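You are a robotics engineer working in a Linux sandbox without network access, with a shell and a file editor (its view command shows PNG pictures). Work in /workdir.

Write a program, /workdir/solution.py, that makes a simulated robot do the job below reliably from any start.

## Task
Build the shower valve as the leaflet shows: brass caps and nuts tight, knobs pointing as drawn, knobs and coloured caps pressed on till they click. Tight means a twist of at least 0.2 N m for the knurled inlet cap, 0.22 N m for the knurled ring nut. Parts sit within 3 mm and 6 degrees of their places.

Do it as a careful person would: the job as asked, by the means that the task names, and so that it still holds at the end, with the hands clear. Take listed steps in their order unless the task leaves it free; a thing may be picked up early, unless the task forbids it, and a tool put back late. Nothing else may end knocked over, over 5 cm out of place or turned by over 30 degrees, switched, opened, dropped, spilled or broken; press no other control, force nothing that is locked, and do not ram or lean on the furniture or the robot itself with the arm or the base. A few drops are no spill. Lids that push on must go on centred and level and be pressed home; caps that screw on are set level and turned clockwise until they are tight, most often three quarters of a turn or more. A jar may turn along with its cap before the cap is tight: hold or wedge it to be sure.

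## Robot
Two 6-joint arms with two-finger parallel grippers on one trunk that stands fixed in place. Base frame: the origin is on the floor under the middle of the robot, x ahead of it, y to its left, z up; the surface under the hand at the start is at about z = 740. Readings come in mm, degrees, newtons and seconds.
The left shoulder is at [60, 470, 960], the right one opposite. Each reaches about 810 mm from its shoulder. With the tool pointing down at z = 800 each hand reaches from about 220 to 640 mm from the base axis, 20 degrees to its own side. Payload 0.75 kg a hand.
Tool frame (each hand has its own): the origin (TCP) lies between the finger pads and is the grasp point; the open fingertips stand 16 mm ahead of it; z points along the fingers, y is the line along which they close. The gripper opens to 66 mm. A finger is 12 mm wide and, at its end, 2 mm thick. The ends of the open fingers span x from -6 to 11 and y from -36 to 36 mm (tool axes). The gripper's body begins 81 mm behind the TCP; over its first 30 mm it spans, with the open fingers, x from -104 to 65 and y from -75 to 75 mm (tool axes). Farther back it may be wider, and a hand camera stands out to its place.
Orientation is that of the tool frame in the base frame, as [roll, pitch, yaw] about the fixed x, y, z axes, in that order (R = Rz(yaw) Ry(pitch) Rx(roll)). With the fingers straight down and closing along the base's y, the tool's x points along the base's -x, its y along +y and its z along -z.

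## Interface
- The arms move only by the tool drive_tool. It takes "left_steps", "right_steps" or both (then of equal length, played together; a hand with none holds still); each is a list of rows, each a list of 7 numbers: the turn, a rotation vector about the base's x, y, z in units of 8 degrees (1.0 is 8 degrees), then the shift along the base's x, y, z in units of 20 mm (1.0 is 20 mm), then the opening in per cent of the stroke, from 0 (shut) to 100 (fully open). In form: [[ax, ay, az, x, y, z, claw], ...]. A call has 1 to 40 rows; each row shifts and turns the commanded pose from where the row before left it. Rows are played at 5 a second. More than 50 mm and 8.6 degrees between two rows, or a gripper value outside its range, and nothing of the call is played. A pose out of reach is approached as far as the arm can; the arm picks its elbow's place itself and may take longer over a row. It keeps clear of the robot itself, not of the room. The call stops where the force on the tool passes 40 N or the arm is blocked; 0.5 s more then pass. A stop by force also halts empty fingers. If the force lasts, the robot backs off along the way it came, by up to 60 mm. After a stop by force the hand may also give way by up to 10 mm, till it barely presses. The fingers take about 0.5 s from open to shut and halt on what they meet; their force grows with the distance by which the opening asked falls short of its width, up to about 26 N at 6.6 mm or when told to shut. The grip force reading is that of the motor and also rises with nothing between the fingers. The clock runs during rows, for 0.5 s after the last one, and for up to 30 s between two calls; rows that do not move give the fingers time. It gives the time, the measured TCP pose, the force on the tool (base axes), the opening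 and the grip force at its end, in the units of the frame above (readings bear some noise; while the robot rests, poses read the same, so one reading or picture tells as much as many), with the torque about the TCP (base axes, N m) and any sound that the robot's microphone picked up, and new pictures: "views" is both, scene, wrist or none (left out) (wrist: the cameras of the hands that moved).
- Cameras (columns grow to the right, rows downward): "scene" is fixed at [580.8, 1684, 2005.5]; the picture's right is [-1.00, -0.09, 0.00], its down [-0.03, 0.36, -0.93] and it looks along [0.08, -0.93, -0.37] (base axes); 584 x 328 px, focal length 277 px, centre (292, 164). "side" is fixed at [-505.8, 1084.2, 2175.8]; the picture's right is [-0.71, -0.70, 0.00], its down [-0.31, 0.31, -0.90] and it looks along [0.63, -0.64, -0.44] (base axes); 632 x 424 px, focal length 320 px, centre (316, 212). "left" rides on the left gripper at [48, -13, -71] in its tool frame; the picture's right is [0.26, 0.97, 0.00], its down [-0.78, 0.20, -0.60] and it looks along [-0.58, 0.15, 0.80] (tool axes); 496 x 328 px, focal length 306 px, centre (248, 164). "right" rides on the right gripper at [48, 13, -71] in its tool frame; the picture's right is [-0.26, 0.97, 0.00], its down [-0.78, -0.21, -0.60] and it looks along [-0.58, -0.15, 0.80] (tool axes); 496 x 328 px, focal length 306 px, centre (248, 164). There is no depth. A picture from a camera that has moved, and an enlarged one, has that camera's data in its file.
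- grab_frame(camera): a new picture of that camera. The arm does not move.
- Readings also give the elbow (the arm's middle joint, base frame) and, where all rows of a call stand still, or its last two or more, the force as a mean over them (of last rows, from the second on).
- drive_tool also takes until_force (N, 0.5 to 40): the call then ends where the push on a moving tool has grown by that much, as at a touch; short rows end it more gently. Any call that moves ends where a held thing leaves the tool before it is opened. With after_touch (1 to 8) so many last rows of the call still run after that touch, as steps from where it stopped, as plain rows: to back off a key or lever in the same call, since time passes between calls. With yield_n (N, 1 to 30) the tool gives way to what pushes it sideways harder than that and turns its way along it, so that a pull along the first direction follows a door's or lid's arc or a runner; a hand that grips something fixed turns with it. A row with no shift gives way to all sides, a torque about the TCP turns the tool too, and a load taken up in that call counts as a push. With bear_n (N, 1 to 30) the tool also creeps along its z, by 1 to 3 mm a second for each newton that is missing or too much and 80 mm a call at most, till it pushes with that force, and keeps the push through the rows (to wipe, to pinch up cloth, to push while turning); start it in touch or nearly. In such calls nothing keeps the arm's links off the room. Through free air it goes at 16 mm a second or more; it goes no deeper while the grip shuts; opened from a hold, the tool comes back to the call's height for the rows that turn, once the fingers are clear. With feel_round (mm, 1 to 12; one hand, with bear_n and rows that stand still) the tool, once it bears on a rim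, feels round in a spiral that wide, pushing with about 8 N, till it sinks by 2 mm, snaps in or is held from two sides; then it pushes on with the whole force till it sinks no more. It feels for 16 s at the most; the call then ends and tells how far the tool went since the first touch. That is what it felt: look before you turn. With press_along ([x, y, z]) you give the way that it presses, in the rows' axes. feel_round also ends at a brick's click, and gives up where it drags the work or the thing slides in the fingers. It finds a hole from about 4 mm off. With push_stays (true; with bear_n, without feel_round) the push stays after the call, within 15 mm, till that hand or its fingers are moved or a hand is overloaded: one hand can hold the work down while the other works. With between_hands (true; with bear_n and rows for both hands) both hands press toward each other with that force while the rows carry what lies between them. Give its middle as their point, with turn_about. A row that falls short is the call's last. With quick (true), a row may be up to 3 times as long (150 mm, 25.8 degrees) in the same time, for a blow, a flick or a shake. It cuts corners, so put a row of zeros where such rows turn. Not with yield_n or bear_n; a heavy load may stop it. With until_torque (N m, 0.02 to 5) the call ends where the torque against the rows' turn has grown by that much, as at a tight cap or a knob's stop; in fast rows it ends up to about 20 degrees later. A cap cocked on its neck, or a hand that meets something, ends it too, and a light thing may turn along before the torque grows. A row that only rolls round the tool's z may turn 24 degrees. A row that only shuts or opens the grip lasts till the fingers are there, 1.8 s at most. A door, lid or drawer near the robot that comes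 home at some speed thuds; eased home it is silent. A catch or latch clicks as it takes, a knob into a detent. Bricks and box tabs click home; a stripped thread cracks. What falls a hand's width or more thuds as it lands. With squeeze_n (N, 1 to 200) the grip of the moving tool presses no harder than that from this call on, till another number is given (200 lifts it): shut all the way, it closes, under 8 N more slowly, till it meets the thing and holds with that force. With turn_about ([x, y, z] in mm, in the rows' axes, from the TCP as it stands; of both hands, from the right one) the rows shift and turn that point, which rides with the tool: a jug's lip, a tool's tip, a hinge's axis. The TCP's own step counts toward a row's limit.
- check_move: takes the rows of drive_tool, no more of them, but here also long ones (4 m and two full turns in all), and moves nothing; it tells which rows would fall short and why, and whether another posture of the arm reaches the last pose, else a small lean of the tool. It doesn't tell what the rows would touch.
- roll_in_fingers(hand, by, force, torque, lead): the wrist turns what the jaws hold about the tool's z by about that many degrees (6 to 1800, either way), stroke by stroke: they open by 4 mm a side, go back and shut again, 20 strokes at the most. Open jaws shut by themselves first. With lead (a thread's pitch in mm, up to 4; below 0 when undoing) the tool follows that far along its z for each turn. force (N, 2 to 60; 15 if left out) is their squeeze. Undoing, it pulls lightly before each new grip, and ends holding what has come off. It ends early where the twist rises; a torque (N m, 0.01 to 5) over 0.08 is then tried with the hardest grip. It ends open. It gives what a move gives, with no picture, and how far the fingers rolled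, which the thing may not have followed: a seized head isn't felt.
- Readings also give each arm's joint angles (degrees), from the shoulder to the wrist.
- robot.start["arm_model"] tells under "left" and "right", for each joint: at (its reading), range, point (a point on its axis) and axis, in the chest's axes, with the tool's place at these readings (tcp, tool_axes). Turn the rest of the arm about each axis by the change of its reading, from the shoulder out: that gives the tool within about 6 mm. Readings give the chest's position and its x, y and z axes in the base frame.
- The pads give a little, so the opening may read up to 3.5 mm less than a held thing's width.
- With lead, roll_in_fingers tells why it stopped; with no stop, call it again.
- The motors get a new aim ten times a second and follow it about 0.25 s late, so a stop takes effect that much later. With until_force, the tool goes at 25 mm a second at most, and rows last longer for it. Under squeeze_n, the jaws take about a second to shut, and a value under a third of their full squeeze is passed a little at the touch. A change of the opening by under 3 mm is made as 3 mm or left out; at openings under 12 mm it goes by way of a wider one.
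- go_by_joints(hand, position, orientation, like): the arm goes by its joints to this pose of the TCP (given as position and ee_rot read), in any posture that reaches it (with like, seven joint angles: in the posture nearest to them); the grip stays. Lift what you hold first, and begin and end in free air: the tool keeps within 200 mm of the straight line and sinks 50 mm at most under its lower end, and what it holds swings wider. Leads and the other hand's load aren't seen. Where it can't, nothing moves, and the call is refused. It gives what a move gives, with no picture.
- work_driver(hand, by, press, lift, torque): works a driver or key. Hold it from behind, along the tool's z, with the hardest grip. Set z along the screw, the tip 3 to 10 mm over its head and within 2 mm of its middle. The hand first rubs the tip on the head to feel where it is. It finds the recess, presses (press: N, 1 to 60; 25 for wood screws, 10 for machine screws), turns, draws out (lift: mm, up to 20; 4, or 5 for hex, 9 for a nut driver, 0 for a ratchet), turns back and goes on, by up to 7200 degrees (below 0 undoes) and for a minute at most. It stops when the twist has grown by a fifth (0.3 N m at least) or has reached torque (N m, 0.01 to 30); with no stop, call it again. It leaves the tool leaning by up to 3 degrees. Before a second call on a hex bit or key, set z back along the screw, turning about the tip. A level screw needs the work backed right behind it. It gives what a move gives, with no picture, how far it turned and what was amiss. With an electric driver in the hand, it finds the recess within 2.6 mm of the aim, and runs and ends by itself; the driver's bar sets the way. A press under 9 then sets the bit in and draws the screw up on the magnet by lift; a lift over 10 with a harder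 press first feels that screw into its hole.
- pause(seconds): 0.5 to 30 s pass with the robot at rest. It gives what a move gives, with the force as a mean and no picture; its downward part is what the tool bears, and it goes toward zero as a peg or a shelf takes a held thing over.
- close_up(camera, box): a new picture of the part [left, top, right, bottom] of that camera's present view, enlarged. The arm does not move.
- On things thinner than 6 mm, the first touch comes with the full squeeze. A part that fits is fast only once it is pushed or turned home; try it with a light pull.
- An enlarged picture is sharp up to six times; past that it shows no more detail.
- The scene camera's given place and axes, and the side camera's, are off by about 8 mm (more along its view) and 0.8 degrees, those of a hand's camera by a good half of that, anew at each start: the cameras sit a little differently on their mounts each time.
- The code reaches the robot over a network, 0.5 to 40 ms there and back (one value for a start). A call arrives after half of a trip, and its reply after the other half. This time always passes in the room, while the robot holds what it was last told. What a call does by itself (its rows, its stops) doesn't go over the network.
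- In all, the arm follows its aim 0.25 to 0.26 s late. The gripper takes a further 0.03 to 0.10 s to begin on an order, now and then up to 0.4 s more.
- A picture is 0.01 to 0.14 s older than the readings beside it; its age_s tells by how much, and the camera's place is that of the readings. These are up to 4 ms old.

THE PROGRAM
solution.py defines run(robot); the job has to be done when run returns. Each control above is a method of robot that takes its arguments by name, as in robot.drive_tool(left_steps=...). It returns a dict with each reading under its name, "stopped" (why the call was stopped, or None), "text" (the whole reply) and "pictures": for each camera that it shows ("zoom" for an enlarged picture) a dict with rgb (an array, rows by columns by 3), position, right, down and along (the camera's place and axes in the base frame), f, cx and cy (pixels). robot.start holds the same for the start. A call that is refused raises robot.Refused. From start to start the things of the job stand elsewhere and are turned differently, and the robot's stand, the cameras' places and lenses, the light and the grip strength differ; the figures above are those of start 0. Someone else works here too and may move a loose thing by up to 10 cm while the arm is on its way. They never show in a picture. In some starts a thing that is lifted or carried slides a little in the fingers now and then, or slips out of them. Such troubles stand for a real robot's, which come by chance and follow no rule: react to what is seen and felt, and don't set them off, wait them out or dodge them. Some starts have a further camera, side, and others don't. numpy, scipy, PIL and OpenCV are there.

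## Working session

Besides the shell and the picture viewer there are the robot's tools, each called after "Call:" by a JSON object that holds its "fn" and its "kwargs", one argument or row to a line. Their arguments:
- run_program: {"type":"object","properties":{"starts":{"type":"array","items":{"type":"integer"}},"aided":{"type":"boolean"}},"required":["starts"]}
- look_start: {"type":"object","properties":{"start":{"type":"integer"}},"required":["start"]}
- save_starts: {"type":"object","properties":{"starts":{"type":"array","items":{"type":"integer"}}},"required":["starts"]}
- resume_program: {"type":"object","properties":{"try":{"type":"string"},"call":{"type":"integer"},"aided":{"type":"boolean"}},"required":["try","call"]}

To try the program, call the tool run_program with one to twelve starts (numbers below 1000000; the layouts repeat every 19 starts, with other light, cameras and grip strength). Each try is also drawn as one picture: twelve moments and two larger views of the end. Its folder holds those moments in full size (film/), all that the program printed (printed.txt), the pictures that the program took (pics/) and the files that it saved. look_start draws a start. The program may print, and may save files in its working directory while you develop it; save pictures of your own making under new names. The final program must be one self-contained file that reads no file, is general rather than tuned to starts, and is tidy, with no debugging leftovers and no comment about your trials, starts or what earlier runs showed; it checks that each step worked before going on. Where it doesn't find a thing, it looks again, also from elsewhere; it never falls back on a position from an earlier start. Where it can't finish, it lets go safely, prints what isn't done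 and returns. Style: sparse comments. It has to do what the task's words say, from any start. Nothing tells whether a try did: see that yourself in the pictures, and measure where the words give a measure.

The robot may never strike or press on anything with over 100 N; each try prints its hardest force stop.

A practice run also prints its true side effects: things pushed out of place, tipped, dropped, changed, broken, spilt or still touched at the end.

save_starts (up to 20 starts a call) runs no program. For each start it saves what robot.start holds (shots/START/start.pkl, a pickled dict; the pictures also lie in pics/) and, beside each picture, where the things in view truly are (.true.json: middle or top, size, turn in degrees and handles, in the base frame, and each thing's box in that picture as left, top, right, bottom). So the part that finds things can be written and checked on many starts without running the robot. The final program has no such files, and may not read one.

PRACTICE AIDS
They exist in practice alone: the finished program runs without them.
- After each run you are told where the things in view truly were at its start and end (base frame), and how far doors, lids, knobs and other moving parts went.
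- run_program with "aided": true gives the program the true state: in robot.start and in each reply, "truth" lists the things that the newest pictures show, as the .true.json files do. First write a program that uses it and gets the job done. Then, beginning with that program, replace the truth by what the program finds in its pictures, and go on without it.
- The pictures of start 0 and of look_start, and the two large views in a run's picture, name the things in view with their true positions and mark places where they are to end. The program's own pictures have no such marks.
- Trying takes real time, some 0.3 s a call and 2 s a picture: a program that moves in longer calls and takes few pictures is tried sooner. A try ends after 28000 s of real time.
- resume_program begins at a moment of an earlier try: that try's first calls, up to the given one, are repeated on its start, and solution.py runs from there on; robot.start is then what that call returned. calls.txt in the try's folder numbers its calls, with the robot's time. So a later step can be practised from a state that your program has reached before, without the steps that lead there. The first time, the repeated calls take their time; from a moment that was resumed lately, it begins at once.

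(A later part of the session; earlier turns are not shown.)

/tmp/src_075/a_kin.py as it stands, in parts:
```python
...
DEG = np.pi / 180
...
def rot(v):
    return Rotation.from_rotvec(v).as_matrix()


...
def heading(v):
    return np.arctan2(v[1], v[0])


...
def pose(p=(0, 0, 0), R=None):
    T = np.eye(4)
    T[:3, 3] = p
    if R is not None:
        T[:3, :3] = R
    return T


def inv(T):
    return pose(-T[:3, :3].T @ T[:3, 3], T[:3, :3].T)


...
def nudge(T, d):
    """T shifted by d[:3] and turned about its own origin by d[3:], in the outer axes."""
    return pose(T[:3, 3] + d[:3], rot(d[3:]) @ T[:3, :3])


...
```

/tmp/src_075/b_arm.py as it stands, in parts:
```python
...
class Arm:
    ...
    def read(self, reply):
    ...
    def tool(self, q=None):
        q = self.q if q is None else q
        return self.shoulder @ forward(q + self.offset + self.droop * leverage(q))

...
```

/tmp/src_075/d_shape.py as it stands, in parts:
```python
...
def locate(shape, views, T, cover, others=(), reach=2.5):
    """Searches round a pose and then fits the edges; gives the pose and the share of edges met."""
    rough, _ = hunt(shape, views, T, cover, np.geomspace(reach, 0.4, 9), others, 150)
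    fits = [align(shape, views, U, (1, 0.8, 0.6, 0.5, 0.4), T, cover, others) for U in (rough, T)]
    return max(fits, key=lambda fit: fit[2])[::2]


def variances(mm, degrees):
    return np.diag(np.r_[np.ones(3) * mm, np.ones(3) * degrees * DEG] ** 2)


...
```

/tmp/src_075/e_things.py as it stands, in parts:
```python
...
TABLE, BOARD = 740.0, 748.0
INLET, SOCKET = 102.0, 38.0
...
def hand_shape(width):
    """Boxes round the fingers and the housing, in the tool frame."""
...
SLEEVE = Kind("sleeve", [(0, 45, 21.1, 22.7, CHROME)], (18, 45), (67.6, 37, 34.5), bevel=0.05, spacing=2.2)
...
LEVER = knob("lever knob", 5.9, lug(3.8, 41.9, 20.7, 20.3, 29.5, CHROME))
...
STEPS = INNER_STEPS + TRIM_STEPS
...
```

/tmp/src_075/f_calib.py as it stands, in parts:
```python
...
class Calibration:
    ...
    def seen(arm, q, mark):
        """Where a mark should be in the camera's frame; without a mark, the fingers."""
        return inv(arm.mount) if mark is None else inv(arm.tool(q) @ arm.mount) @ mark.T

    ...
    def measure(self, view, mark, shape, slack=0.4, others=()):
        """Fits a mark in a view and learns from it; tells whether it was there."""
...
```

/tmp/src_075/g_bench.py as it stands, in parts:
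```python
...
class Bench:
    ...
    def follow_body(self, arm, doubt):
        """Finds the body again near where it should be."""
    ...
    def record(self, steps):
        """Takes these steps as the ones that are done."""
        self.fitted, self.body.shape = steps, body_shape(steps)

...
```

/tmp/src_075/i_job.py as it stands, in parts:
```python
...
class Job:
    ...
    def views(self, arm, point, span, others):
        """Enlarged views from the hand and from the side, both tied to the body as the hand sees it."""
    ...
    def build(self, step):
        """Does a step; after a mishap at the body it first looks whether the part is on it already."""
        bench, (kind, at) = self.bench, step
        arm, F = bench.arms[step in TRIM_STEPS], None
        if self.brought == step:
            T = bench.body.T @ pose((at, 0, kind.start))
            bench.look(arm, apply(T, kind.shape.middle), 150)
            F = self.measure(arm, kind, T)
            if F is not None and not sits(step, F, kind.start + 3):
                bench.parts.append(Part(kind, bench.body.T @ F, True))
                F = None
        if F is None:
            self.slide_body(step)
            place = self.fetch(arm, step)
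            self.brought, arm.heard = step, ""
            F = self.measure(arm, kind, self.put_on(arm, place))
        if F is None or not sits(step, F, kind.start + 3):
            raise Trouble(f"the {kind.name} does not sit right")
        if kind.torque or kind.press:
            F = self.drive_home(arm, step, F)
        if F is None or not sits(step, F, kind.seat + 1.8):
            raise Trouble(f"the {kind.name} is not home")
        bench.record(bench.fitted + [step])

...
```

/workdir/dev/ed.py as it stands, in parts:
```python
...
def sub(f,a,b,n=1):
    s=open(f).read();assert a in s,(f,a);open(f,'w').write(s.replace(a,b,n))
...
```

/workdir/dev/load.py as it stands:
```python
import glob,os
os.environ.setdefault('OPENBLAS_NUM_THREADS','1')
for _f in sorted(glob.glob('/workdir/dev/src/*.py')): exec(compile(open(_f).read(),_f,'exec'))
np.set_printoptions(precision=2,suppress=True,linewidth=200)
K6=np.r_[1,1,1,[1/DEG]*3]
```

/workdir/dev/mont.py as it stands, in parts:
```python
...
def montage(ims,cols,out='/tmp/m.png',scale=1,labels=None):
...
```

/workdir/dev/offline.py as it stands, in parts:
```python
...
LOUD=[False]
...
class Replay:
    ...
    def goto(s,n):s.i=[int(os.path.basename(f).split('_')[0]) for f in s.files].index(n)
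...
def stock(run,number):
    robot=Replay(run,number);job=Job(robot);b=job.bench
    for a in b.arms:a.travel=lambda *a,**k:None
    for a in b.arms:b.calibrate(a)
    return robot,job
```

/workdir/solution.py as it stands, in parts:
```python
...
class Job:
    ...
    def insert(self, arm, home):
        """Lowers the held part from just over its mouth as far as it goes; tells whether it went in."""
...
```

View /tmp/m.png

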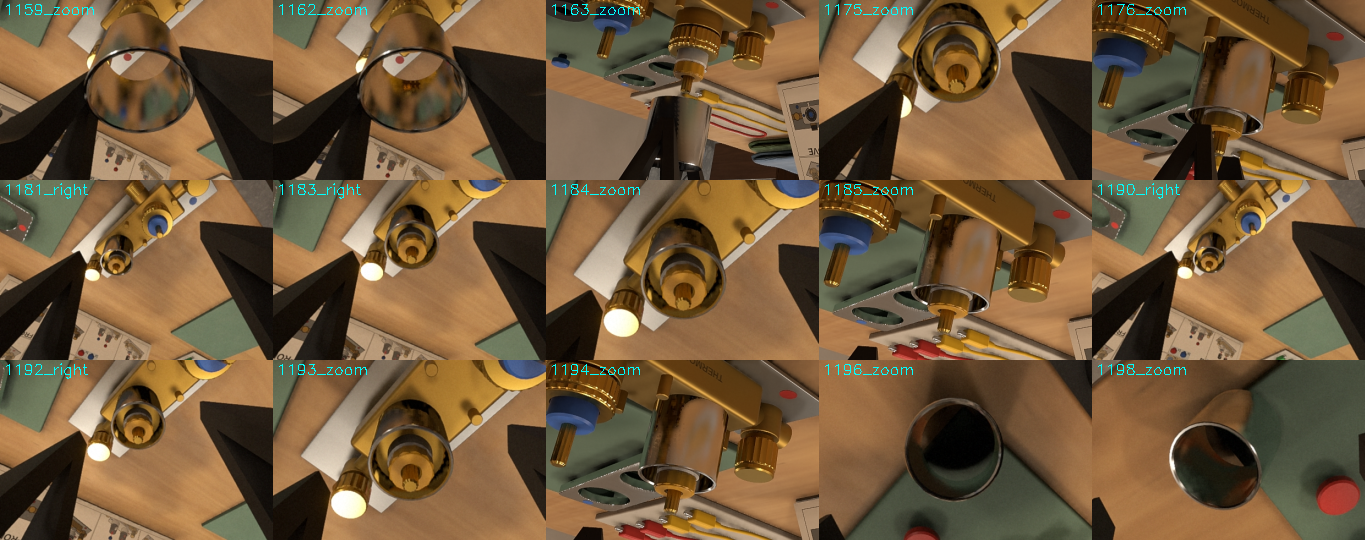

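```bash
cd /workdir/dev; cat > o241.py <<'E'
exec(open('/workdir/dev/offline.py').read())
robot,job=stock('077_start241',241);b=job.bench;R=b.arms[1]
b.record(STEPS[:9]);b.body.T=pose((342,-36,TABLE),rot(175*DEG*Z))
robot.goto(1181);b.follow_body(R,6);print(b.body.T[:3,3],heading(b.body.T[:,0])/DEG);LOUD[0]=True
kind,at=SLEEVE,-SOCKET
for n in (1175,1184,1193):
  for z in (kind.start+1,kind.start,kind.seat):
    robot.goto(n);R.width=66 if n>1180 else 54
    print(n,z,end='');job.measure(R,kind,b.body.T@pose((at,0,z)))
E
OPENBLAS_NUM_THREADS=1 timeout 500 python o241.py 2>&1 | sed 's/ *body .*//' | paste - - | cut -c1-150; cat ../runs/03[3-9]*/log.txt ../runs/0[4-6]*/log.txt 2>/dev/null | grep "MEASURE sleeve" | sed 's/.*sleeve \[ *//; s/\].*//' | awk '{print $3}' | sort -n | tr '\n' ' '
```

```text
[341.92 -35.36 740.  ] 175.10392058339636	1175 38
    MEASURE sleeve [-37.8   -0.21  35.15] 1.46 -0.05 0.39 [0.   0.97 0.   0.88] 	1175 37
    MEASURE sleeve [-37.78  -0.19  35.12] 1.38 0.01 0.39 [0.   0.97 0.   0.88] 	1175 34.5
    MEASURE sleeve [-37.76  -0.18  35.34] 1.16 0.01 0.38 [0.   0.98 0.   0.88] 	1184 38
    MEASURE sleeve [-37.77  -0.27  35.26] 0.71 0.05 0.36 [0.   0.93 0.   0.89] 	1184 37
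    MEASURE sleeve [-38.28  -1.04  34.78] 0.85 -0.05 0.33 [0.   0.9  0.   0.91] 	1184 34.5
    MEASURE sleeve [-37.75  -0.46  35.31] 0.66 -0.0 0.36 [0.   0.93 0.   0.89] 	1193 38
    MEASURE sleeve [-37.6   -0.38  35.38] 0.75 -0.02 0.36 [0.   0.94 0.   0.88] 	1193 37
    MEASURE sleeve [-37.68  -0.35  34.93] 0.86 0.01 0.36 [0.   0.93 0.   0.88] 	1193 34.5
    MEASURE sleeve [-37.69  -0.39  35.28] 0.73 0.02 0.36 [0.   0.94 0.   0.88] 	
33.96 34.06 34.22 34.3 34.39 34.51 34.52 34.55 34.63 34.69 34.7 34.74 34.74 34.75 34.77 34.77 34.77 34.77 34.79 34.81 34.87 34.87 34.89 34.97 34.97 35.03 35.04 35.16 35.19 35.26 
```

```bash
cd /workdir/dev; cat > o241b.py <<'E'
exec(open('/workdir/dev/offline.py').read())
robot,job=stock('077_start241',241);b=job.bench;R=b.arms[1]
b.record(STEPS[:9]);b.body.T=pose((342,-36,TABLE),rot(175*DEG*Z))
robot.goto(1181);b.follow_body(R,6);B=b.body.T.copy()
kind,at=SLEEVE,-SOCKET;rng=np.random.default_rng(0)
for n in (1175,1184,1193):
  for z in (kind.start,kind.seat):
    out=[]
    for k in range(12):
        b.body.T=nudge(B,np.r_[rng.normal(size=2)*0.4,0,0,0,rng.normal()*0.1*DEG])
        robot.goto(n);R.width=66 if n>1180 else 54
        F=job.measure(R,kind,b.body.T@pose((at,0,z)));out.append(np.nan if F is None else F[2,3])
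    print(n,z,np.sort(out).round(1),flush=True)
E
OPENBLAS_NUM_THREADS=1 timeout 560 python o241b.py
```

```text
1175 37 [35.1 35.1 35.1 35.1 35.2 35.2 35.2 35.2 35.3 35.3 35.3 36.9]
1175 34.5 [34.5 34.5 34.6 34.6 35.1 35.1 35.2 35.2 35.3 35.3 35.3 35.4]
1184 37 [34.9 35.  35.  35.  35.  36.6 36.7 36.7 36.8 36.8 36.8 36.8]
1184 34.5 [34.3 34.3 34.3 34.5 35.1 35.2 35.2 35.2 35.2 35.2 35.3 35.3]
1193 37 [34.8 34.9 34.9 35.  35.  35.  35.1 35.2 35.2 35.2 35.3 36.6]
1193 34.5 [34.3 34.4 34.4 34.9 35.1 35.2 35.2 35.2 35.2 35.3 35.3 35.3]
```

```bash
cd /workdir/dev; export OPENBLAS_NUM_THREADS=1; cat > /tmp/e.py <<'E'
exec(open('/workdir/dev/ed.py').read())
sub('i_job.py','''            T = bench.body.T @ pose((at, 0, kind.start))
''','''            T = bench.body.T @ pose((at, 0, kind.start if kind.torque or kind.press else kind.seat))
''')
E
python /tmp/e.py; python build.py; cp ../solution.py /tmp/tidy_078.py; rm -rf /tmp/src_078; cp -r src /tmp/src_078; diff /tmp/tidy_075.py /tmp/tidy_078.py; python -c "
import importlib.util as u;s=u.spec_from_file_location('s','/workdir/solution.py');m=u.module_from_spec(s);s.loader.exec_module(m);print(m.run)"
rm -rf /workdir/__pycache__
```

```text
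2288 lines; unused [] undefined set() long 0
1764a1765,1768
>     def overhang(self, poses):
>         """How far the body's corners stand out over the table's edge; far out, they drop and catch there."""
>         return self.bench.front() - 43 - poses[:, 0, 3] + np.abs(poses[:, 0, :2]) @ (125, 45)
> 
1771,1773c1775,1778
<         ahead = poses[:, 0, 3] - bench.front()
<         ends, sides = np.abs(poses[:, 0, 0]), np.abs(poses[:, 0, 1])
<         fine = (ahead > 125 * ends + 45 * sides - 55) & (ahead > INLET * ends - 15) & (ahead > 25)
---
>         fine = poses[:, 0, 3] - bench.front() > np.maximum(INLET * np.abs(poses[:, 0, 0]) - 15, 25)
>         excess = max(self.overhang(here[None])[0] - 8, 0)
>         for t in np.linspace(1, 0, 6, endpoint=False):
>             fine &= self.overhang(nudged(here, t * d, here[:3, 3])) < 12 + excess * (1 - t)
2178c2183
<             T = bench.body.T @ pose((at, 0, kind.start))
---
>             T = bench.body.T @ pose((at, 0, kind.start if kind.torque or kind.press else kind.seat))
<function run at 0x7fa33be100e0>
```

Call:
{"fn": "run_program", "kwargs": {
  "starts": [246,247,249,250,255,256,258,261]
}}

```text
start 246: the program ran to its end; ended at 1785 s after 1405 calls; force stops 0; side effects: none; picture: runs/080_start246/film.png
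truly, at the start (base frame, mm): shower valve body middle [526.0, -10.0, 770.0], turned -76.0 degrees; check valve insert middle [359.0, 210.0, 760.0], turned 169.0 degrees; chrome sleeve middle [431.0, -469.0, 768.0], turned -119.0 degrees; check valve insert middle [533.0, 174.0, 760.0], turned -35.0 degrees; chrome sleeve middle [479.0, -198.0, 768.0], turned -123.0 degrees; thermostat cartridge middle [454.0, 339.0, 780.0], turned 17.0 degrees; flow cartridge middle [546.0, 297.0, 780.0], turned -107.0 degrees; stop ring middle [287.0, 231.0, 753.0], turned -171.0 degrees; cover plate middle [516.0, -336.0, 760.0], turned -93.0 degrees; knurled inlet cap middle [316.0, 345.0, 760.0], turned -5.0 degrees; knurled inlet cap middle [451.0, 210.0, 760.0], turned 135.0 degrees; knurled ring nut middle [382.0, 361.0, 756.0], turned 147.0 degrees; knurled ring nut middle [373.0, 293.0, 756.0], turned 122.0 degrees; temperature knob middle [335.0, -220.0, 764.0], turned 42.0 degrees; lever knob middle [337.0, -327.0, 764.0], turned -93.0 degrees; index cap middle [335.0, -438.0, 755.0], turned -159.0 degrees
truly, at the end (base frame, mm): shower valve body middle [373.0, -122.0, 770.0], turned -171.0 degrees; chrome sleeve middle [410.0, -112.0, 797.0], turned -49.0 degrees; check valve insert middle [272.0, -134.0, 778.0], turned -99.0 degrees; chrome sleeve middle [335.0, -124.0, 797.0], turned -105.0 degrees; thermostat cartridge middle [410.0, -112.0, 807.0], turned -171.0 degrees; flow cartridge middle [335.0, -123.0, 807.0], turned -171.0 degrees; stop ring middle [410.0, -112.0, 823.0], turned 156.0 degrees; cover plate middle [371.0, -118.0, 792.0], turned -171.0 degrees; knurled inlet cap middle [474.0, -103.0, 782.0], turned -80.0 degrees; knurled inlet cap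 middle [272.0, -133.0, 782.0], turned 50.0 degrees; knurled ring nut middle [335.0, -124.0, 800.0], turned 57.0 degrees; knurled ring nut middle [410.0, -112.0, 800.0], turned 65.0 degrees; temperature knob middle [410.0, -110.0, 837.0], turned -171.0 degrees; lever knob middle [333.0, -113.0, 837.0], turned -171.0 degrees; index cap middle [410.0, -112.0, 853.0], turned -127.0 degrees; index cap middle [335.0, -123.0, 853.0], turned -59.0 degrees
Trying again: the inlet cap is no longer where it was
Trying again: a part slipped out of the fingers
The shower valve is built.

start 247: the program ran to its end; ended at 1487 s after 1098 calls; force stops 1, the hardest at 40 N; side effects: none; picture: runs/080_start247/film.png
truly, at the start (base frame, mm): shower valve body middle [539.0, 18.0, 770.0], turned -92.0 degrees; check valve insert middle [612.0, 268.0, 760.0], turned -109.0 degrees; chrome sleeve middle [545.0, -147.0, 768.0], turned -163.0 degrees; check valve insert middle [347.0, 249.0, 760.0], turned 55.0 degrees; chrome sleeve middle [495.0, -403.0, 770.0], turned -62.0 degrees; thermostat cartridge middle [494.0, 434.0, 780.0], turned -14.0 degrees; flow cartridge middle [569.0, 376.0, 780.0], turned -69.0 degrees; cover plate middle [573.0, -285.0, 760.0], turned -90.0 degrees; knurled inlet cap middle [627.0, 192.0, 754.0], turned -141.0 degrees; knurled inlet cap middle [551.0, 187.0, 756.0], turned 146.0 degrees; knurled ring nut middle [463.0, 189.0, 753.0], turned -31.0 degrees; knurled ring nut middle [375.0, 443.0, 756.0], turned 85.0 degrees; temperature knob middle [500.0, -255.0, 764.0], turned -99.0 degrees; lever knob middle [386.0, -305.0, 764.0], turned -125.0 degrees; valve trim board middle [483.0, -285.0, 748.0], turned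 -90.0 degrees; valve parts board middle [480.0, 325.0, 744.0], turned -90.0 degrees
truly, at the end (base frame, mm): shower valve body middle [375.0, -18.0, 770.0], turned -83.0 degrees; chrome sleeve middle [376.0, -57.0, 797.0], turned -157.0 degrees; chrome sleeve middle [366.0, 19.0, 797.0], turned -22.0 degrees; thermostat cartridge middle [366.0, 19.0, 807.0], turned -84.0 degrees; flow cartridge middle [375.0, -57.0, 807.0], turned -84.0 degrees; cover plate middle [371.0, -18.0, 792.0], turned -83.0 degrees; knurled inlet cap middle [384.0, -120.0, 782.0], turned 110.0 degrees; knurled inlet cap middle [357.0, 83.0, 782.0], turned 143.0 degrees; knurled ring nut middle [375.0, -56.0, 800.0], turned 50.0 degrees; knurled ring nut middle [366.0, 19.0, 800.0], turned 54.0 degrees; temperature knob middle [363.0, 18.0, 837.0], turned -83.0 degrees; lever knob middle [364.0, -57.0, 837.0], turned -88.0 degrees; index cap middle [366.0, 19.0, 853.0], turned -52.0 degrees; index cap middle [375.0, -57.0, 853.0], turned -115.0 degrees; valve parts board middle [480.0, 325.0, 744.0], turned -90.0 degrees; valve trim board middle [483.0, -285.0, 748.0], turned -90.0 degrees
Trying again: the inlet cap is no longer where it was
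The shower valve is built.

start 249: the program ran to its end; ended at 1582 s after 1186 calls; force stops 0; side effects: none; picture: runs/080_start249/film.png
truly, at the start (base frame, mm): shower valve body middle [487.0, 45.0, 770.0], turned -58.0 degrees; check valve insert middle [552.0, 452.0, 760.0], turned -146.0 degrees; chrome sleeve middle [433.0, -351.0, 770.0], turned -117.0 degrees; check valve insert middle [518.0, 295.0, 760.0], turned 159.0 degrees; chrome sleeve middle [308.0, -303.0, 770.0], turned -92.0 degrees; thermostat cartridge middle [380.0, 303.0, 780.0], turned 103.0 degrees; flow cartridge middle [492.0, 472.0, 780.0], turned -24.0 degrees; stop ring middle [425.0, 503.0, 753.0], turned 146.0 degrees; cover plate middle [504.0, -234.0, 760.0], turned -87.0 degrees; knurled inlet cap middle [445.0, 334.0, 760.0], turned 80.0 degrees; knurled inlet cap middle [578.0, 358.0, 754.0], turned -98.0 degrees; knurled ring nut middle [311.0, 263.0, 756.0], turned 83.0 degrees; knurled ring nut middle [371.0, 365.0, 756.0], turned -46.0 degrees; temperature knob middle [296.0, -185.0, 764.0], turned -169.0 degrees; lever knob middle [382.0, -233.0, 764.0], turned -74.0 degrees; index cap middle [364.0, -139.0, 755.0], turned -67.0 degrees
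truly, at the end (base frame, mm): shower valve body middle [322.0, 17.0, 770.0], turned -84.0 degrees; chrome sleeve middle [313.0, 53.0, 797.0], turned -63.0 degrees; chrome sleeve middle [321.0, -22.0, 797.0], turned -80.0 degrees; thermostat cartridge middle [314.0, 54.0, 807.0], turned -84.0 degrees; flow cartridge middle [321.0, -22.0, 807.0], turned -84.0 degrees; stop ring middle [313.0, 54.0, 823.0], turned 118.0 degrees; cover plate middle [317.0, 15.0, 792.0], turned -84.0 degrees; knurled inlet cap middle [306.0, 118.0, 782.0], turned 66.0 degrees; knurled inlet cap middle [328.0, -85.0, 782.0], turned -34.0 degrees; knurled ring nut middle [313.0, 54.0, 800.0], turned 65.0 degrees; knurled ring nut middle [321.0, -22.0, 800.0], turned -69.0 degrees; temperature knob middle [311.0, 54.0, 837.0], turned -84.0 degrees; lever knob middle [310.0, -22.0, 837.0], turned -85.0 degrees; index cap middle [314.0, 54.0, 853.0], turned -39.0 degrees; index cap middle [321.0, -22.0, 853.0], turned -132.0 degrees; valve parts board middle [420.0, 382.0, 744.0], turned -91.0 degrees
Trying again: a part slipped out of the fingers
The shower valve is built.

start 250: the program ran to its end; ended at 1586 s after 1164 calls; force stops 0; side effects: none; picture: runs/080_start250/film.png
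truly, at the start (base frame, mm): shower valve body middle [480.0, 37.0, 770.0], turned -82.0 degrees; check valve insert middle [593.0, 301.0, 760.0], turned 95.0 degrees; chrome sleeve middle [415.0, -397.0, 770.0], turned -163.0 degrees; check valve insert middle [476.0, 372.0, 760.0], turned 26.0 degrees; chrome sleeve middle [600.0, -171.0, 767.0], turned 7.0 degrees; thermostat cartridge middle [427.0, 355.0, 780.0], turned -95.0 degrees; flow cartridge middle [533.0, 292.0, 780.0], turned -101.0 degrees; cover plate middle [558.0, -302.0, 760.0], turned -95.0 degrees; knurled inlet cap middle [577.0, 231.0, 760.0], turned -166.0 degrees; knurled inlet cap middle [422.0, 203.0, 760.0], turned 145.0 degrees; knurled ring nut middle [395.0, 295.0, 756.0], turned 27.0 degrees; knurled ring nut middle [495.0, 453.0, 755.0], turned -101.0 degrees; temperature knob middle [476.0, -229.0, 764.0], turned -124.0 degrees; lever knob middle [362.0, -292.0, 764.0], turned -16.0 degrees; index cap middle [360.0, -420.0, 749.0], turned -137.0 degrees; index cap middle [336.0, -174.0, 749.0], turned 107.0 degrees
truly, at the end (base frame, mm): shower valve body middle [425.0, -78.0, 770.0], turned -12.0 degrees; chrome sleeve middle [386.0, -75.0, 797.0], turned -120.0 degrees; chrome sleeve middle [461.0, -91.0, 797.0], turned 15.0 degrees; thermostat cartridge middle [387.0, -75.0, 807.0], turned -13.0 degrees; flow cartridge middle [461.0, -91.0, 807.0], turned -11.0 degrees; stop ring middle [387.0, -75.0, 823.0], turned -134.0 degrees; cover plate middle [423.0, -84.0, 792.0], turned -12.0 degrees; knurled inlet cap middle [324.0, -61.0, 782.0], turned -117.0 degrees; knurled inlet cap middle [524.0, -104.0, 782.0], turned -134.0 degrees; knurled ring nut middle [387.0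, -74.0, 800.0], turned 91.0 degrees; knurled ring nut middle [461.0, -91.0, 800.0], turned -135.0 degrees; temperature knob middle [387.0, -77.0, 837.0], turned -13.0 degrees; lever knob middle [458.0, -101.0, 837.0], turned -13.0 degrees; index cap middle [387.0, -75.0, 853.0], turned 15.0 degrees; index cap middle [461.0, -91.0, 853.0], turned 91.0 degrees; valve parts board middle [480.0, 325.0, 744.0], turned -90.0 degrees
The shower valve is built.

start 255: the program ran to its end; ended at 1728 s after 1304 calls; force stops 0; side effects: none; picture: runs/080_start255/film.png
truly, at the start (base frame, mm): shower valve body middle [494.0, 55.0, 770.0], turned 169.0 degrees; chrome sleeve middle [472.0, -179.0, 770.0], turned 21.0 degrees; check valve insert middle [457.0, 313.0, 760.0], turned 97.0 degrees; chrome sleeve middle [472.0, -292.0, 770.0], turned -111.0 degrees; thermostat cartridge middle [473.0, 397.0, 780.0], turned 22.0 degrees; flow cartridge middle [537.0, 513.0, 758.0], turned -5.0 degrees; stop ring middle [614.0, 328.0, 753.0], turned -174.0 degrees; cover plate middle [562.0, -244.0, 760.0], turned -90.0 degrees; knurled inlet cap middle [635.0, 226.0, 754.0], turned 88.0 degrees; knurled inlet cap middle [407.0, 297.0, 760.0], turned 152.0 degrees; knurled ring nut middle [462.0, 202.0, 756.0], turned 177.0 degrees; knurled ring nut middle [533.0, 305.0, 756.0], turned -99.0 degrees; temperature knob middle [533.0, -367.0, 764.0], turned -42.0 degrees; lever knob middle [378.0, -248.0, 764.0], turned -179.0 degrees; index cap middle [340.0, -338.0, 755.0], turned -134.0 degrees; valve parts board middle [480.0, 325.0, 744.0], turned -90.0 degrees
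truly, at the end (base frame, mm): shower valve body middle [436.0, -41.0, 770.0], turned 176.0 degrees; check valve insert middle [334.0, -30.0, 778.0], turned -166.0 degrees; chrome sleeve middle [398.0, -34.0, 797.0], turned 31.0 degrees; check valve insert middle [538.0, -44.0, 778.0], turned 21.0 degrees; chrome sleeve middle [474.0, -40.0, 797.0], turned -87.0 degrees; thermostat cartridge middle [474.0, -40.0, 807.0], turned 175.0 degrees; flow cartridge middle [399.0, -34.0, 807.0], turned 175.0 degrees; cover plate middle [436.0, -38.0, 792.0], turned 176.0 degrees; knurled inlet cap middle [335.0, -30.0, 782.0], turned -14.0 degrees; knurled inlet cap middle [538.0, -44.0, 782.0], turned 55.0 degrees; knurled ring nut middle [399.0, -34.0, 800.0], turned 144.0 degrees; temperature knob middle [474.0, -37.0, 837.0], turned 174.0 degrees; lever knob middle [399.0, -23.0, 837.0], turned 177.0 degrees; index cap middle [474.0, -40.0, 853.0], turned -42.0 degrees; index cap middle [399.0, -34.0, 853.0], turned -84.0 degrees; valve parts board middle [479.0, 328.0, 744.0], turned -91.0 degrees
The shower valve is built.

start 256: the program ran to its end; ended at 1499 s after 1083 calls; force stops 1, the hardest at 40 N; side effects: none; picture: runs/080_start256/film.png
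truly, at the start (base frame, mm): shower valve body middle [397.0, 93.0, 770.0], turned -57.0 degrees; chrome sleeve middle [393.0, -156.0, 770.0], turned -160.0 degrees; check valve insert middle [492.0, 402.0, 760.0], turned 56.0 degrees; chrome sleeve middle [390.0, -252.0, 770.0], turned -65.0 degrees; thermostat cartridge middle [408.0, 552.0, 780.0], turned 63.0 degrees; flow cartridge middle [402.0, 422.0, 780.0], turned 28.0 degrees; stop ring middle [473.0, 540.0, 753.0], turned -69.0 degrees; cover plate middle [470.0, -185.0, 760.0], turned -90.0 degrees; knurled inlet cap middle [471.0, 455.0, 760.0], turned 150.0 degrees; knurled inlet cap middle [359.0, 327.0, 760.0], turned -135.0 degrees; knurled ring nut middle [295.0, 539.0, 756.0], turned -141.0 degrees; knurled ring nut middle [289.0, 472.0, 756.0], turned -92.0 degrees; temperature knob middle [300.0, -105.0, 764.0], turned -90.0 degrees; lever knob middle [268.0, -184.0, 764.0], turned -45.0 degrees; index cap middle [368.0, -84.0, 755.0], turned -138.0 degrees; valve parts board middle [370.0, 442.0, 744.0], turned -92.0 degrees
truly, at the end (base frame, mm): shower valve body middle [340.0, 16.0, 770.0], turned 8.0 degrees; chrome sleeve middle [302.0, 6.0, 797.0], turned -139.0 degrees; chrome sleeve middle [377.0, 16.0, 797.0], turned -48.0 degrees; thermostat cartridge middle [303.0, 7.0, 807.0], turned 7.0 degrees; flow cartridge middle [378.0, 17.0, 807.0], turned 7.0 degrees; stop ring middle [303.0, 6.0, 823.0], turned -68.0 degrees; cover plate middle [339.0, 10.0, 792.0], turned 8.0 degrees; knurled inlet cap middle [239.0, -2.0, 782.0], turned 109.0 degrees; knurled inlet cap middle [441.0, 25.0, 782.0], turned -117.0 degrees; knurled ring nut middle [303.0, 6.0, 800.0], turned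 -159.0 degrees; knurled ring nut middle [378.0, 17.0, 800.0], turned -86.0 degrees; temperature knob middle [303.0, 4.0, 837.0], turned 7.0 degrees; lever knob middle [380.0, 6.0, 837.0], turned 9.0 degrees; index cap middle [303.0, 7.0, 853.0], turned -1.0 degrees; index cap middle [378.0, 17.0, 853.0], turned 22.0 degrees; valve parts board middle [370.0, 442.0, 744.0], turned -92.0 degrees
The shower valve is built.

start 258: the program ran to its end; ended at 1829 s after 1307 calls; force stops 0; side effects: none; picture: runs/080_start258/film.png
truly, at the start (base frame, mm): shower valve body middle [536.0, -55.0, 770.0], turned 84.0 degrees; check valve insert middle [553.0, 195.0, 760.0], turned 163.0 degrees; chrome sleeve middle [520.0, -522.0, 768.0], turned -169.0 degrees; check valve insert middle [348.0, 211.0, 760.0], turned 42.0 degrees; chrome sleeve middle [558.0, -264.0, 770.0], turned 115.0 degrees; thermostat cartridge middle [464.0, 397.0, 757.0], turned -1.0 degrees; flow cartridge middle [593.0, 329.0, 780.0], turned -29.0 degrees; stop ring middle [392.0, 209.0, 753.0], turned -147.0 degrees; cover plate middle [570.0, -385.0, 760.0], turned -90.0 degrees; knurled inlet cap middle [382.0, 74.0, 754.0], turned 179.0 degrees; knurled inlet cap middle [384.0, 144.0, 760.0], turned -140.0 degrees; knurled ring nut middle [518.0, 295.0, 756.0], turned -131.0 degrees; knurled ring nut middle [503.0, 137.0, 756.0], turned 102.0 degrees; temperature knob middle [412.0, -293.0, 764.0], turned -68.0 degrees; lever knob middle [391.0, -385.0, 764.0], turned -90.0 degrees; index cap middle [462.0, -389.0, 755.0], turned 109.0 degrees
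truly, at the end (base frame, mm): shower valve body middle [368.0, -44.0, 770.0], turned 97.0 degrees; check valve insert middle [385.0, -145.0, 778.0], turned -159.0 degrees; chrome sleeve middle [368.0, -6.0, 797.0], turned -74.0 degrees; check valve insert middle [361.0, 58.0, 778.0], turned 156.0 degrees; chrome sleeve middle [376.0, -82.0, 797.0], turned 149.0 degrees; thermostat cartridge middle [377.0, -81.0, 807.0], turned 94.0 degrees; flow cartridge middle [368.0, -6.0, 807.0], turned 97.0 degrees; stop ring middle [376.0, -81.0, 823.0], turned -132.0 degrees; cover plate middle [372.0, -45.0, 792.0], turned 97.0 degrees; knurled inlet cap middle [360.0, 58.0, 782.0], turned -144.0 degrees; knurled inlet cap middle [385.0, -145.0, 782.0], turned -124.0 degrees; knurled ring nut middle [377.0, -81.0, 800.0], turned -150.0 degrees; knurled ring nut middle [368.0, -6.0, 800.0], turned 84.0 degrees; temperature knob middle [379.0, -80.0, 837.0], turned 97.0 degrees; lever knob middle [379.0, -4.0, 837.0], turned 97.0 degrees; index cap middle [377.0, -81.0, 853.0], turned 150.0 degrees
Trying again: the sleeve is no longer where it was
The shower valve is built.

start 261: the program ran to its end; ended at 1477 s after 1092 calls; force stops 1, the hardest at 40 N; side effects: none; picture: runs/080_start261/film.png
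truly, at the start (base frame, mm): shower valve body middle [439.0, 117.0, 770.0], turned 129.0 degrees; chrome sleeve middle [392.0, -116.0, 770.0], turned 60.0 degrees; check valve insert middle [478.0, 357.0, 760.0], turned 149.0 degrees; chrome sleeve middle [430.0, -185.0, 770.0], turned -90.0 degrees; thermostat cartridge middle [398.0, 387.0, 780.0], turned 14.0 degrees; flow cartridge middle [447.0, 245.0, 758.0], turned -51.0 degrees; stop ring middle [459.0, 484.0, 753.0], turned -124.0 degrees; cover plate middle [520.0, -185.0, 760.0], turned -90.0 degrees; knurled inlet cap middle [385.0, 290.0, 756.0], turned -19.0 degrees; knurled inlet cap middle [542.0, 287.0, 756.0], turned 86.0 degrees; knurled ring nut middle [339.0, 549.0, 756.0], turned -43.0 degrees; knurled ring nut middle [337.0, 444.0, 756.0], turned 77.0 degrees; temperature knob middle [444.0, -321.0, 761.0], turned 95.0 degrees; lever knob middle [341.0, -185.0, 764.0], turned -90.0 degrees; index cap middle [337.0, -289.0, 755.0], turned 6.0 degrees; index cap middle [394.0, -279.0, 755.0], turned 3.0 degrees
truly, at the end (base frame, mm): shower valve body middle [389.0, 15.0, 770.0], turned 2.0 degrees; chrome sleeve middle [351.0, 9.0, 797.0], turned 74.0 degrees; chrome sleeve middle [427.0, 11.0, 797.0], turned -85.0 degrees; thermostat cartridge middle [352.0, 9.0, 807.0], turned 2.0 degrees; flow cartridge middle [427.0, 11.0, 807.0], turned 2.0 degrees; stop ring middle [352.0, 8.0, 823.0], turned 81.0 degrees; cover plate middle [388.0, 10.0, 792.0], turned 2.0 degrees; knurled inlet cap middle [491.0, 14.0, 782.0], turned -121.0 degrees; knurled inlet cap middle [288.0, 7.0, 782.0], turned -23.0 degrees; knurled ring nut middle [427.0, 12.0, 800.0], turned 130.0 degrees; knurled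 ring nut middle [351.0, 9.0, 800.0], turned -92.0 degrees; temperature knob middle [352.0, 6.0, 837.0], turned 1.0 degrees; lever knob middle [428.0, 1.0, 837.0], turned 1.0 degrees; index cap middle [352.0, 9.0, 853.0], turned 104.0 degrees; index cap middle [427.0, 11.0, 853.0], turned -9.0 degrees; valve parts board middle [430.0, 425.0, 744.0], turned -90.0 degrees
The shower valve is built.
```

```bash
cd /workdir; cmp solution.py /tmp/tidy_078.py && echo same; cd dev; OPENBLAS_NUM_THREADS=1 python - <<'E'
import cv2,glob,os,sys
sys.path.insert(0,'.')
from mont import montage
ims=[];labs=[]
for s in (246,247,249,250,255,256,258,261):
    fs=sorted((int(os.path.basename(f).split('_')[0]),f) for f in glob.glob(f'/workdir/runs/080_start{s}/pics/*.png'))
    for c,f in fs[-2:]:ims.append(cv2.imread(f)[...,::-1]);labs.append(f'{s}')
    if s==247:print(' '.join(os.path.basename(f)[:-4] for c,f in fs[-40:]))
montage(ims,4,scale=0.7,labels=labs)
E
```

```text
same
987_zoom 989_zoom 990_zoom 1000_zoom 1001_zoom 1016_zoom 1017_zoom 1019_zoom 1022_zoom 1024_zoom 1032_zoom 1034_zoom 1035_zoom 1047_zoom 1048_zoom 1063_zoom 1064_zoom 1066_zoom 1068_zoom 1070_zoom 1077_zoom 1079_zoom 1080_zoom 1088_zoom 1089_zoom 1106_zoom 1107_zoom 1109_zoom 1111_zoom 1113_zoom 1124_zoom 1126_zoom 1127_zoom 1135_zoom 1136_zoom 1149_zoom 1150_zoom 1152_right 1153_zoom 1154_zoom
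```

View /tmp/m.png

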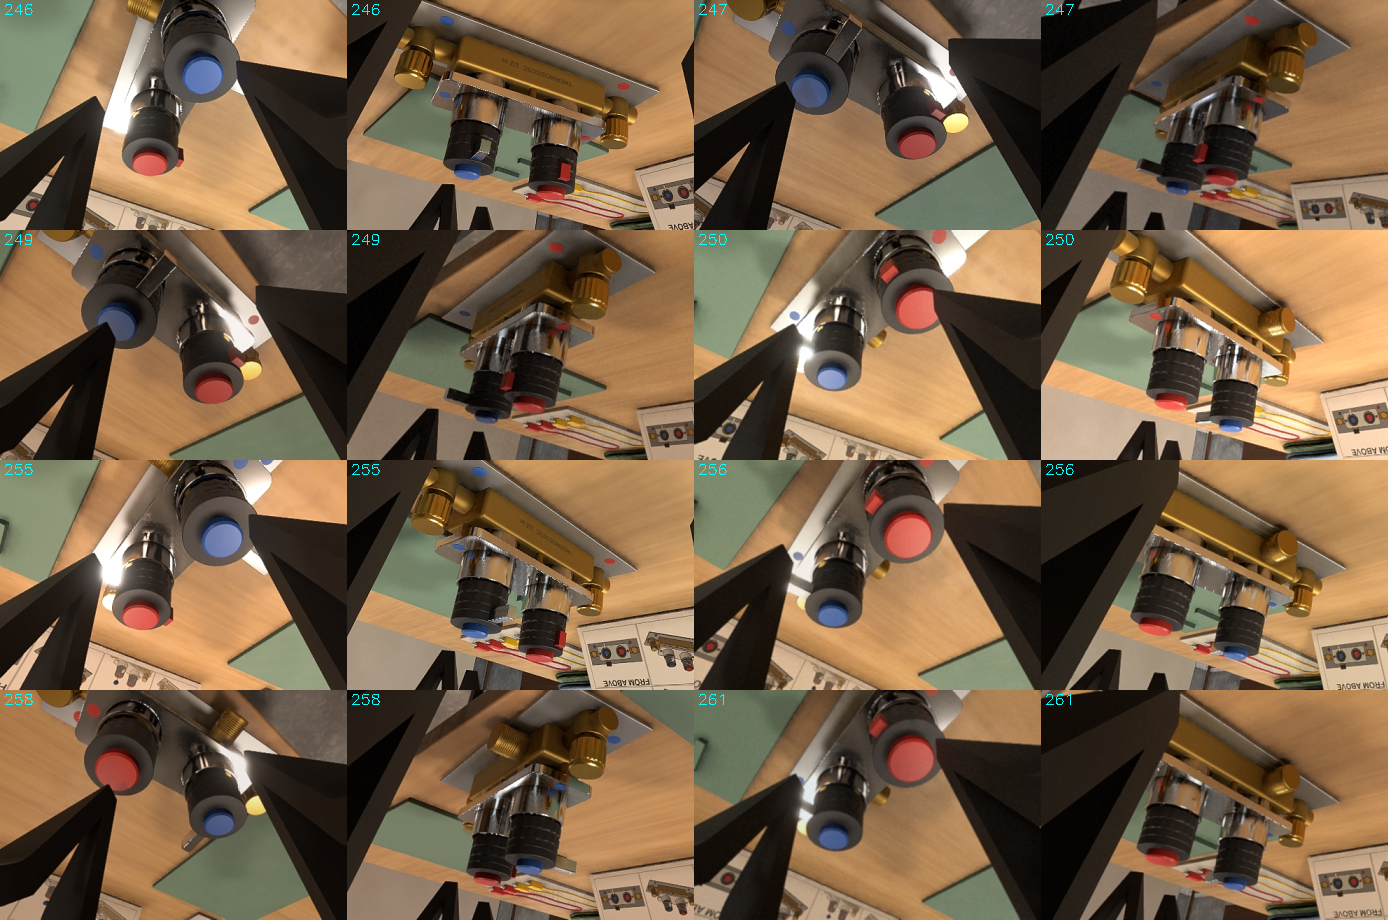

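Call:
{"fn": "save_starts", "kwargs": {
  "starts": [247]
}}

```text
shots/247: start.pkl, pics/000_scene.true.json, pics/000_right.true.json, pics/000_left.true.json, pics/000_side.true.json
```

```bash
cd /workdir/dev; cat > o247.py <<'E'
exec(open('/workdir/dev/offline.py').read())
robot,job=stock('080_start247',247);b=job.bench;R=b.arms[1]
b.record(STEPS[:13]);B=pose((371,-18,TABLE),rot(-83*DEG*Z));b.body.T=B
for n,w,done in ((1034,41,13),(1047,50,13),(1063,55,13),(1135,30,15),(1149,35,15),(1153,66,15)):
    b.record([s for s in STEPS[:done] if s[0] is not LEVER]);robot.goto(n);R.width=w
    if n==1034:
        best=None
        for z in (100,105,110):
            robot.goto(n);T=b.body.T@pose((SOCKET,0,z));views,seen=job.views(R,T[:3,3],100,[(LEVER.shape,T)])
            U,met=locate(LEVER.shape,views,seen@pose((SOCKET,0,z)),variances(3,(2,2,3)),[(hand_shape(w),R.tool())],4);F=inv(seen)@U
            print('hover',F[:3,3],round(heading(F[:,0])/DEG,1),round(met,2))
        continue
    out=[]
    for yaw in (0,-4,-8):
        robot.goto(n);F=job.measure(R,LEVER,b.body.T@pose((SOCKET,0,LEVER.seat),rot(yaw*DEG*Z)));out.append(None if F is None else (round(F[2,3],1),round(heading(F[:,0])/DEG,1)))
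    print(n,out,flush=True)
E
OPENBLAS_NUM_THREADS=1 timeout 500 python o247.py 2>&1 | sed 's/np.float64//g' | tail; python - <<'E'
import cv2,glob,os,sys
sys.path.insert(0,'.')
from mont import montage
ns=(1024,1032,1034,1035,1047,1048,1063,1064)
montage([cv2.imread(f'/workdir/runs/080_start247/pics/{n}_zoom.png')[...,::-1] for n in ns],4,scale=0.7,labels=[str(n) for n in ns])
E
```

```text
hover [ 36.54   1.32 108.97] 1.7 0.28
hover [ 36.49   1.55 108.7 ] 0.5 0.28
hover [ 36.21   1.56 109.01] 2.3 0.26
1047 [((82.5), (-3.8)), ((82.6), (-5.6)), ((82.4), (-4.3))]
1063 [((81.1), (-3.5)), ((81.4), (-5.4)), ((81.3), (-4.5))]
1135 [((81.0), (-4.4)), ((81.6), (-5.3)), ((81.3), (-5.4))]
1149 [None, None, None]
1153 [((81.0), (-4.9)), ((80.8), (-4.7)), ((81.0), (-5.0))]
```

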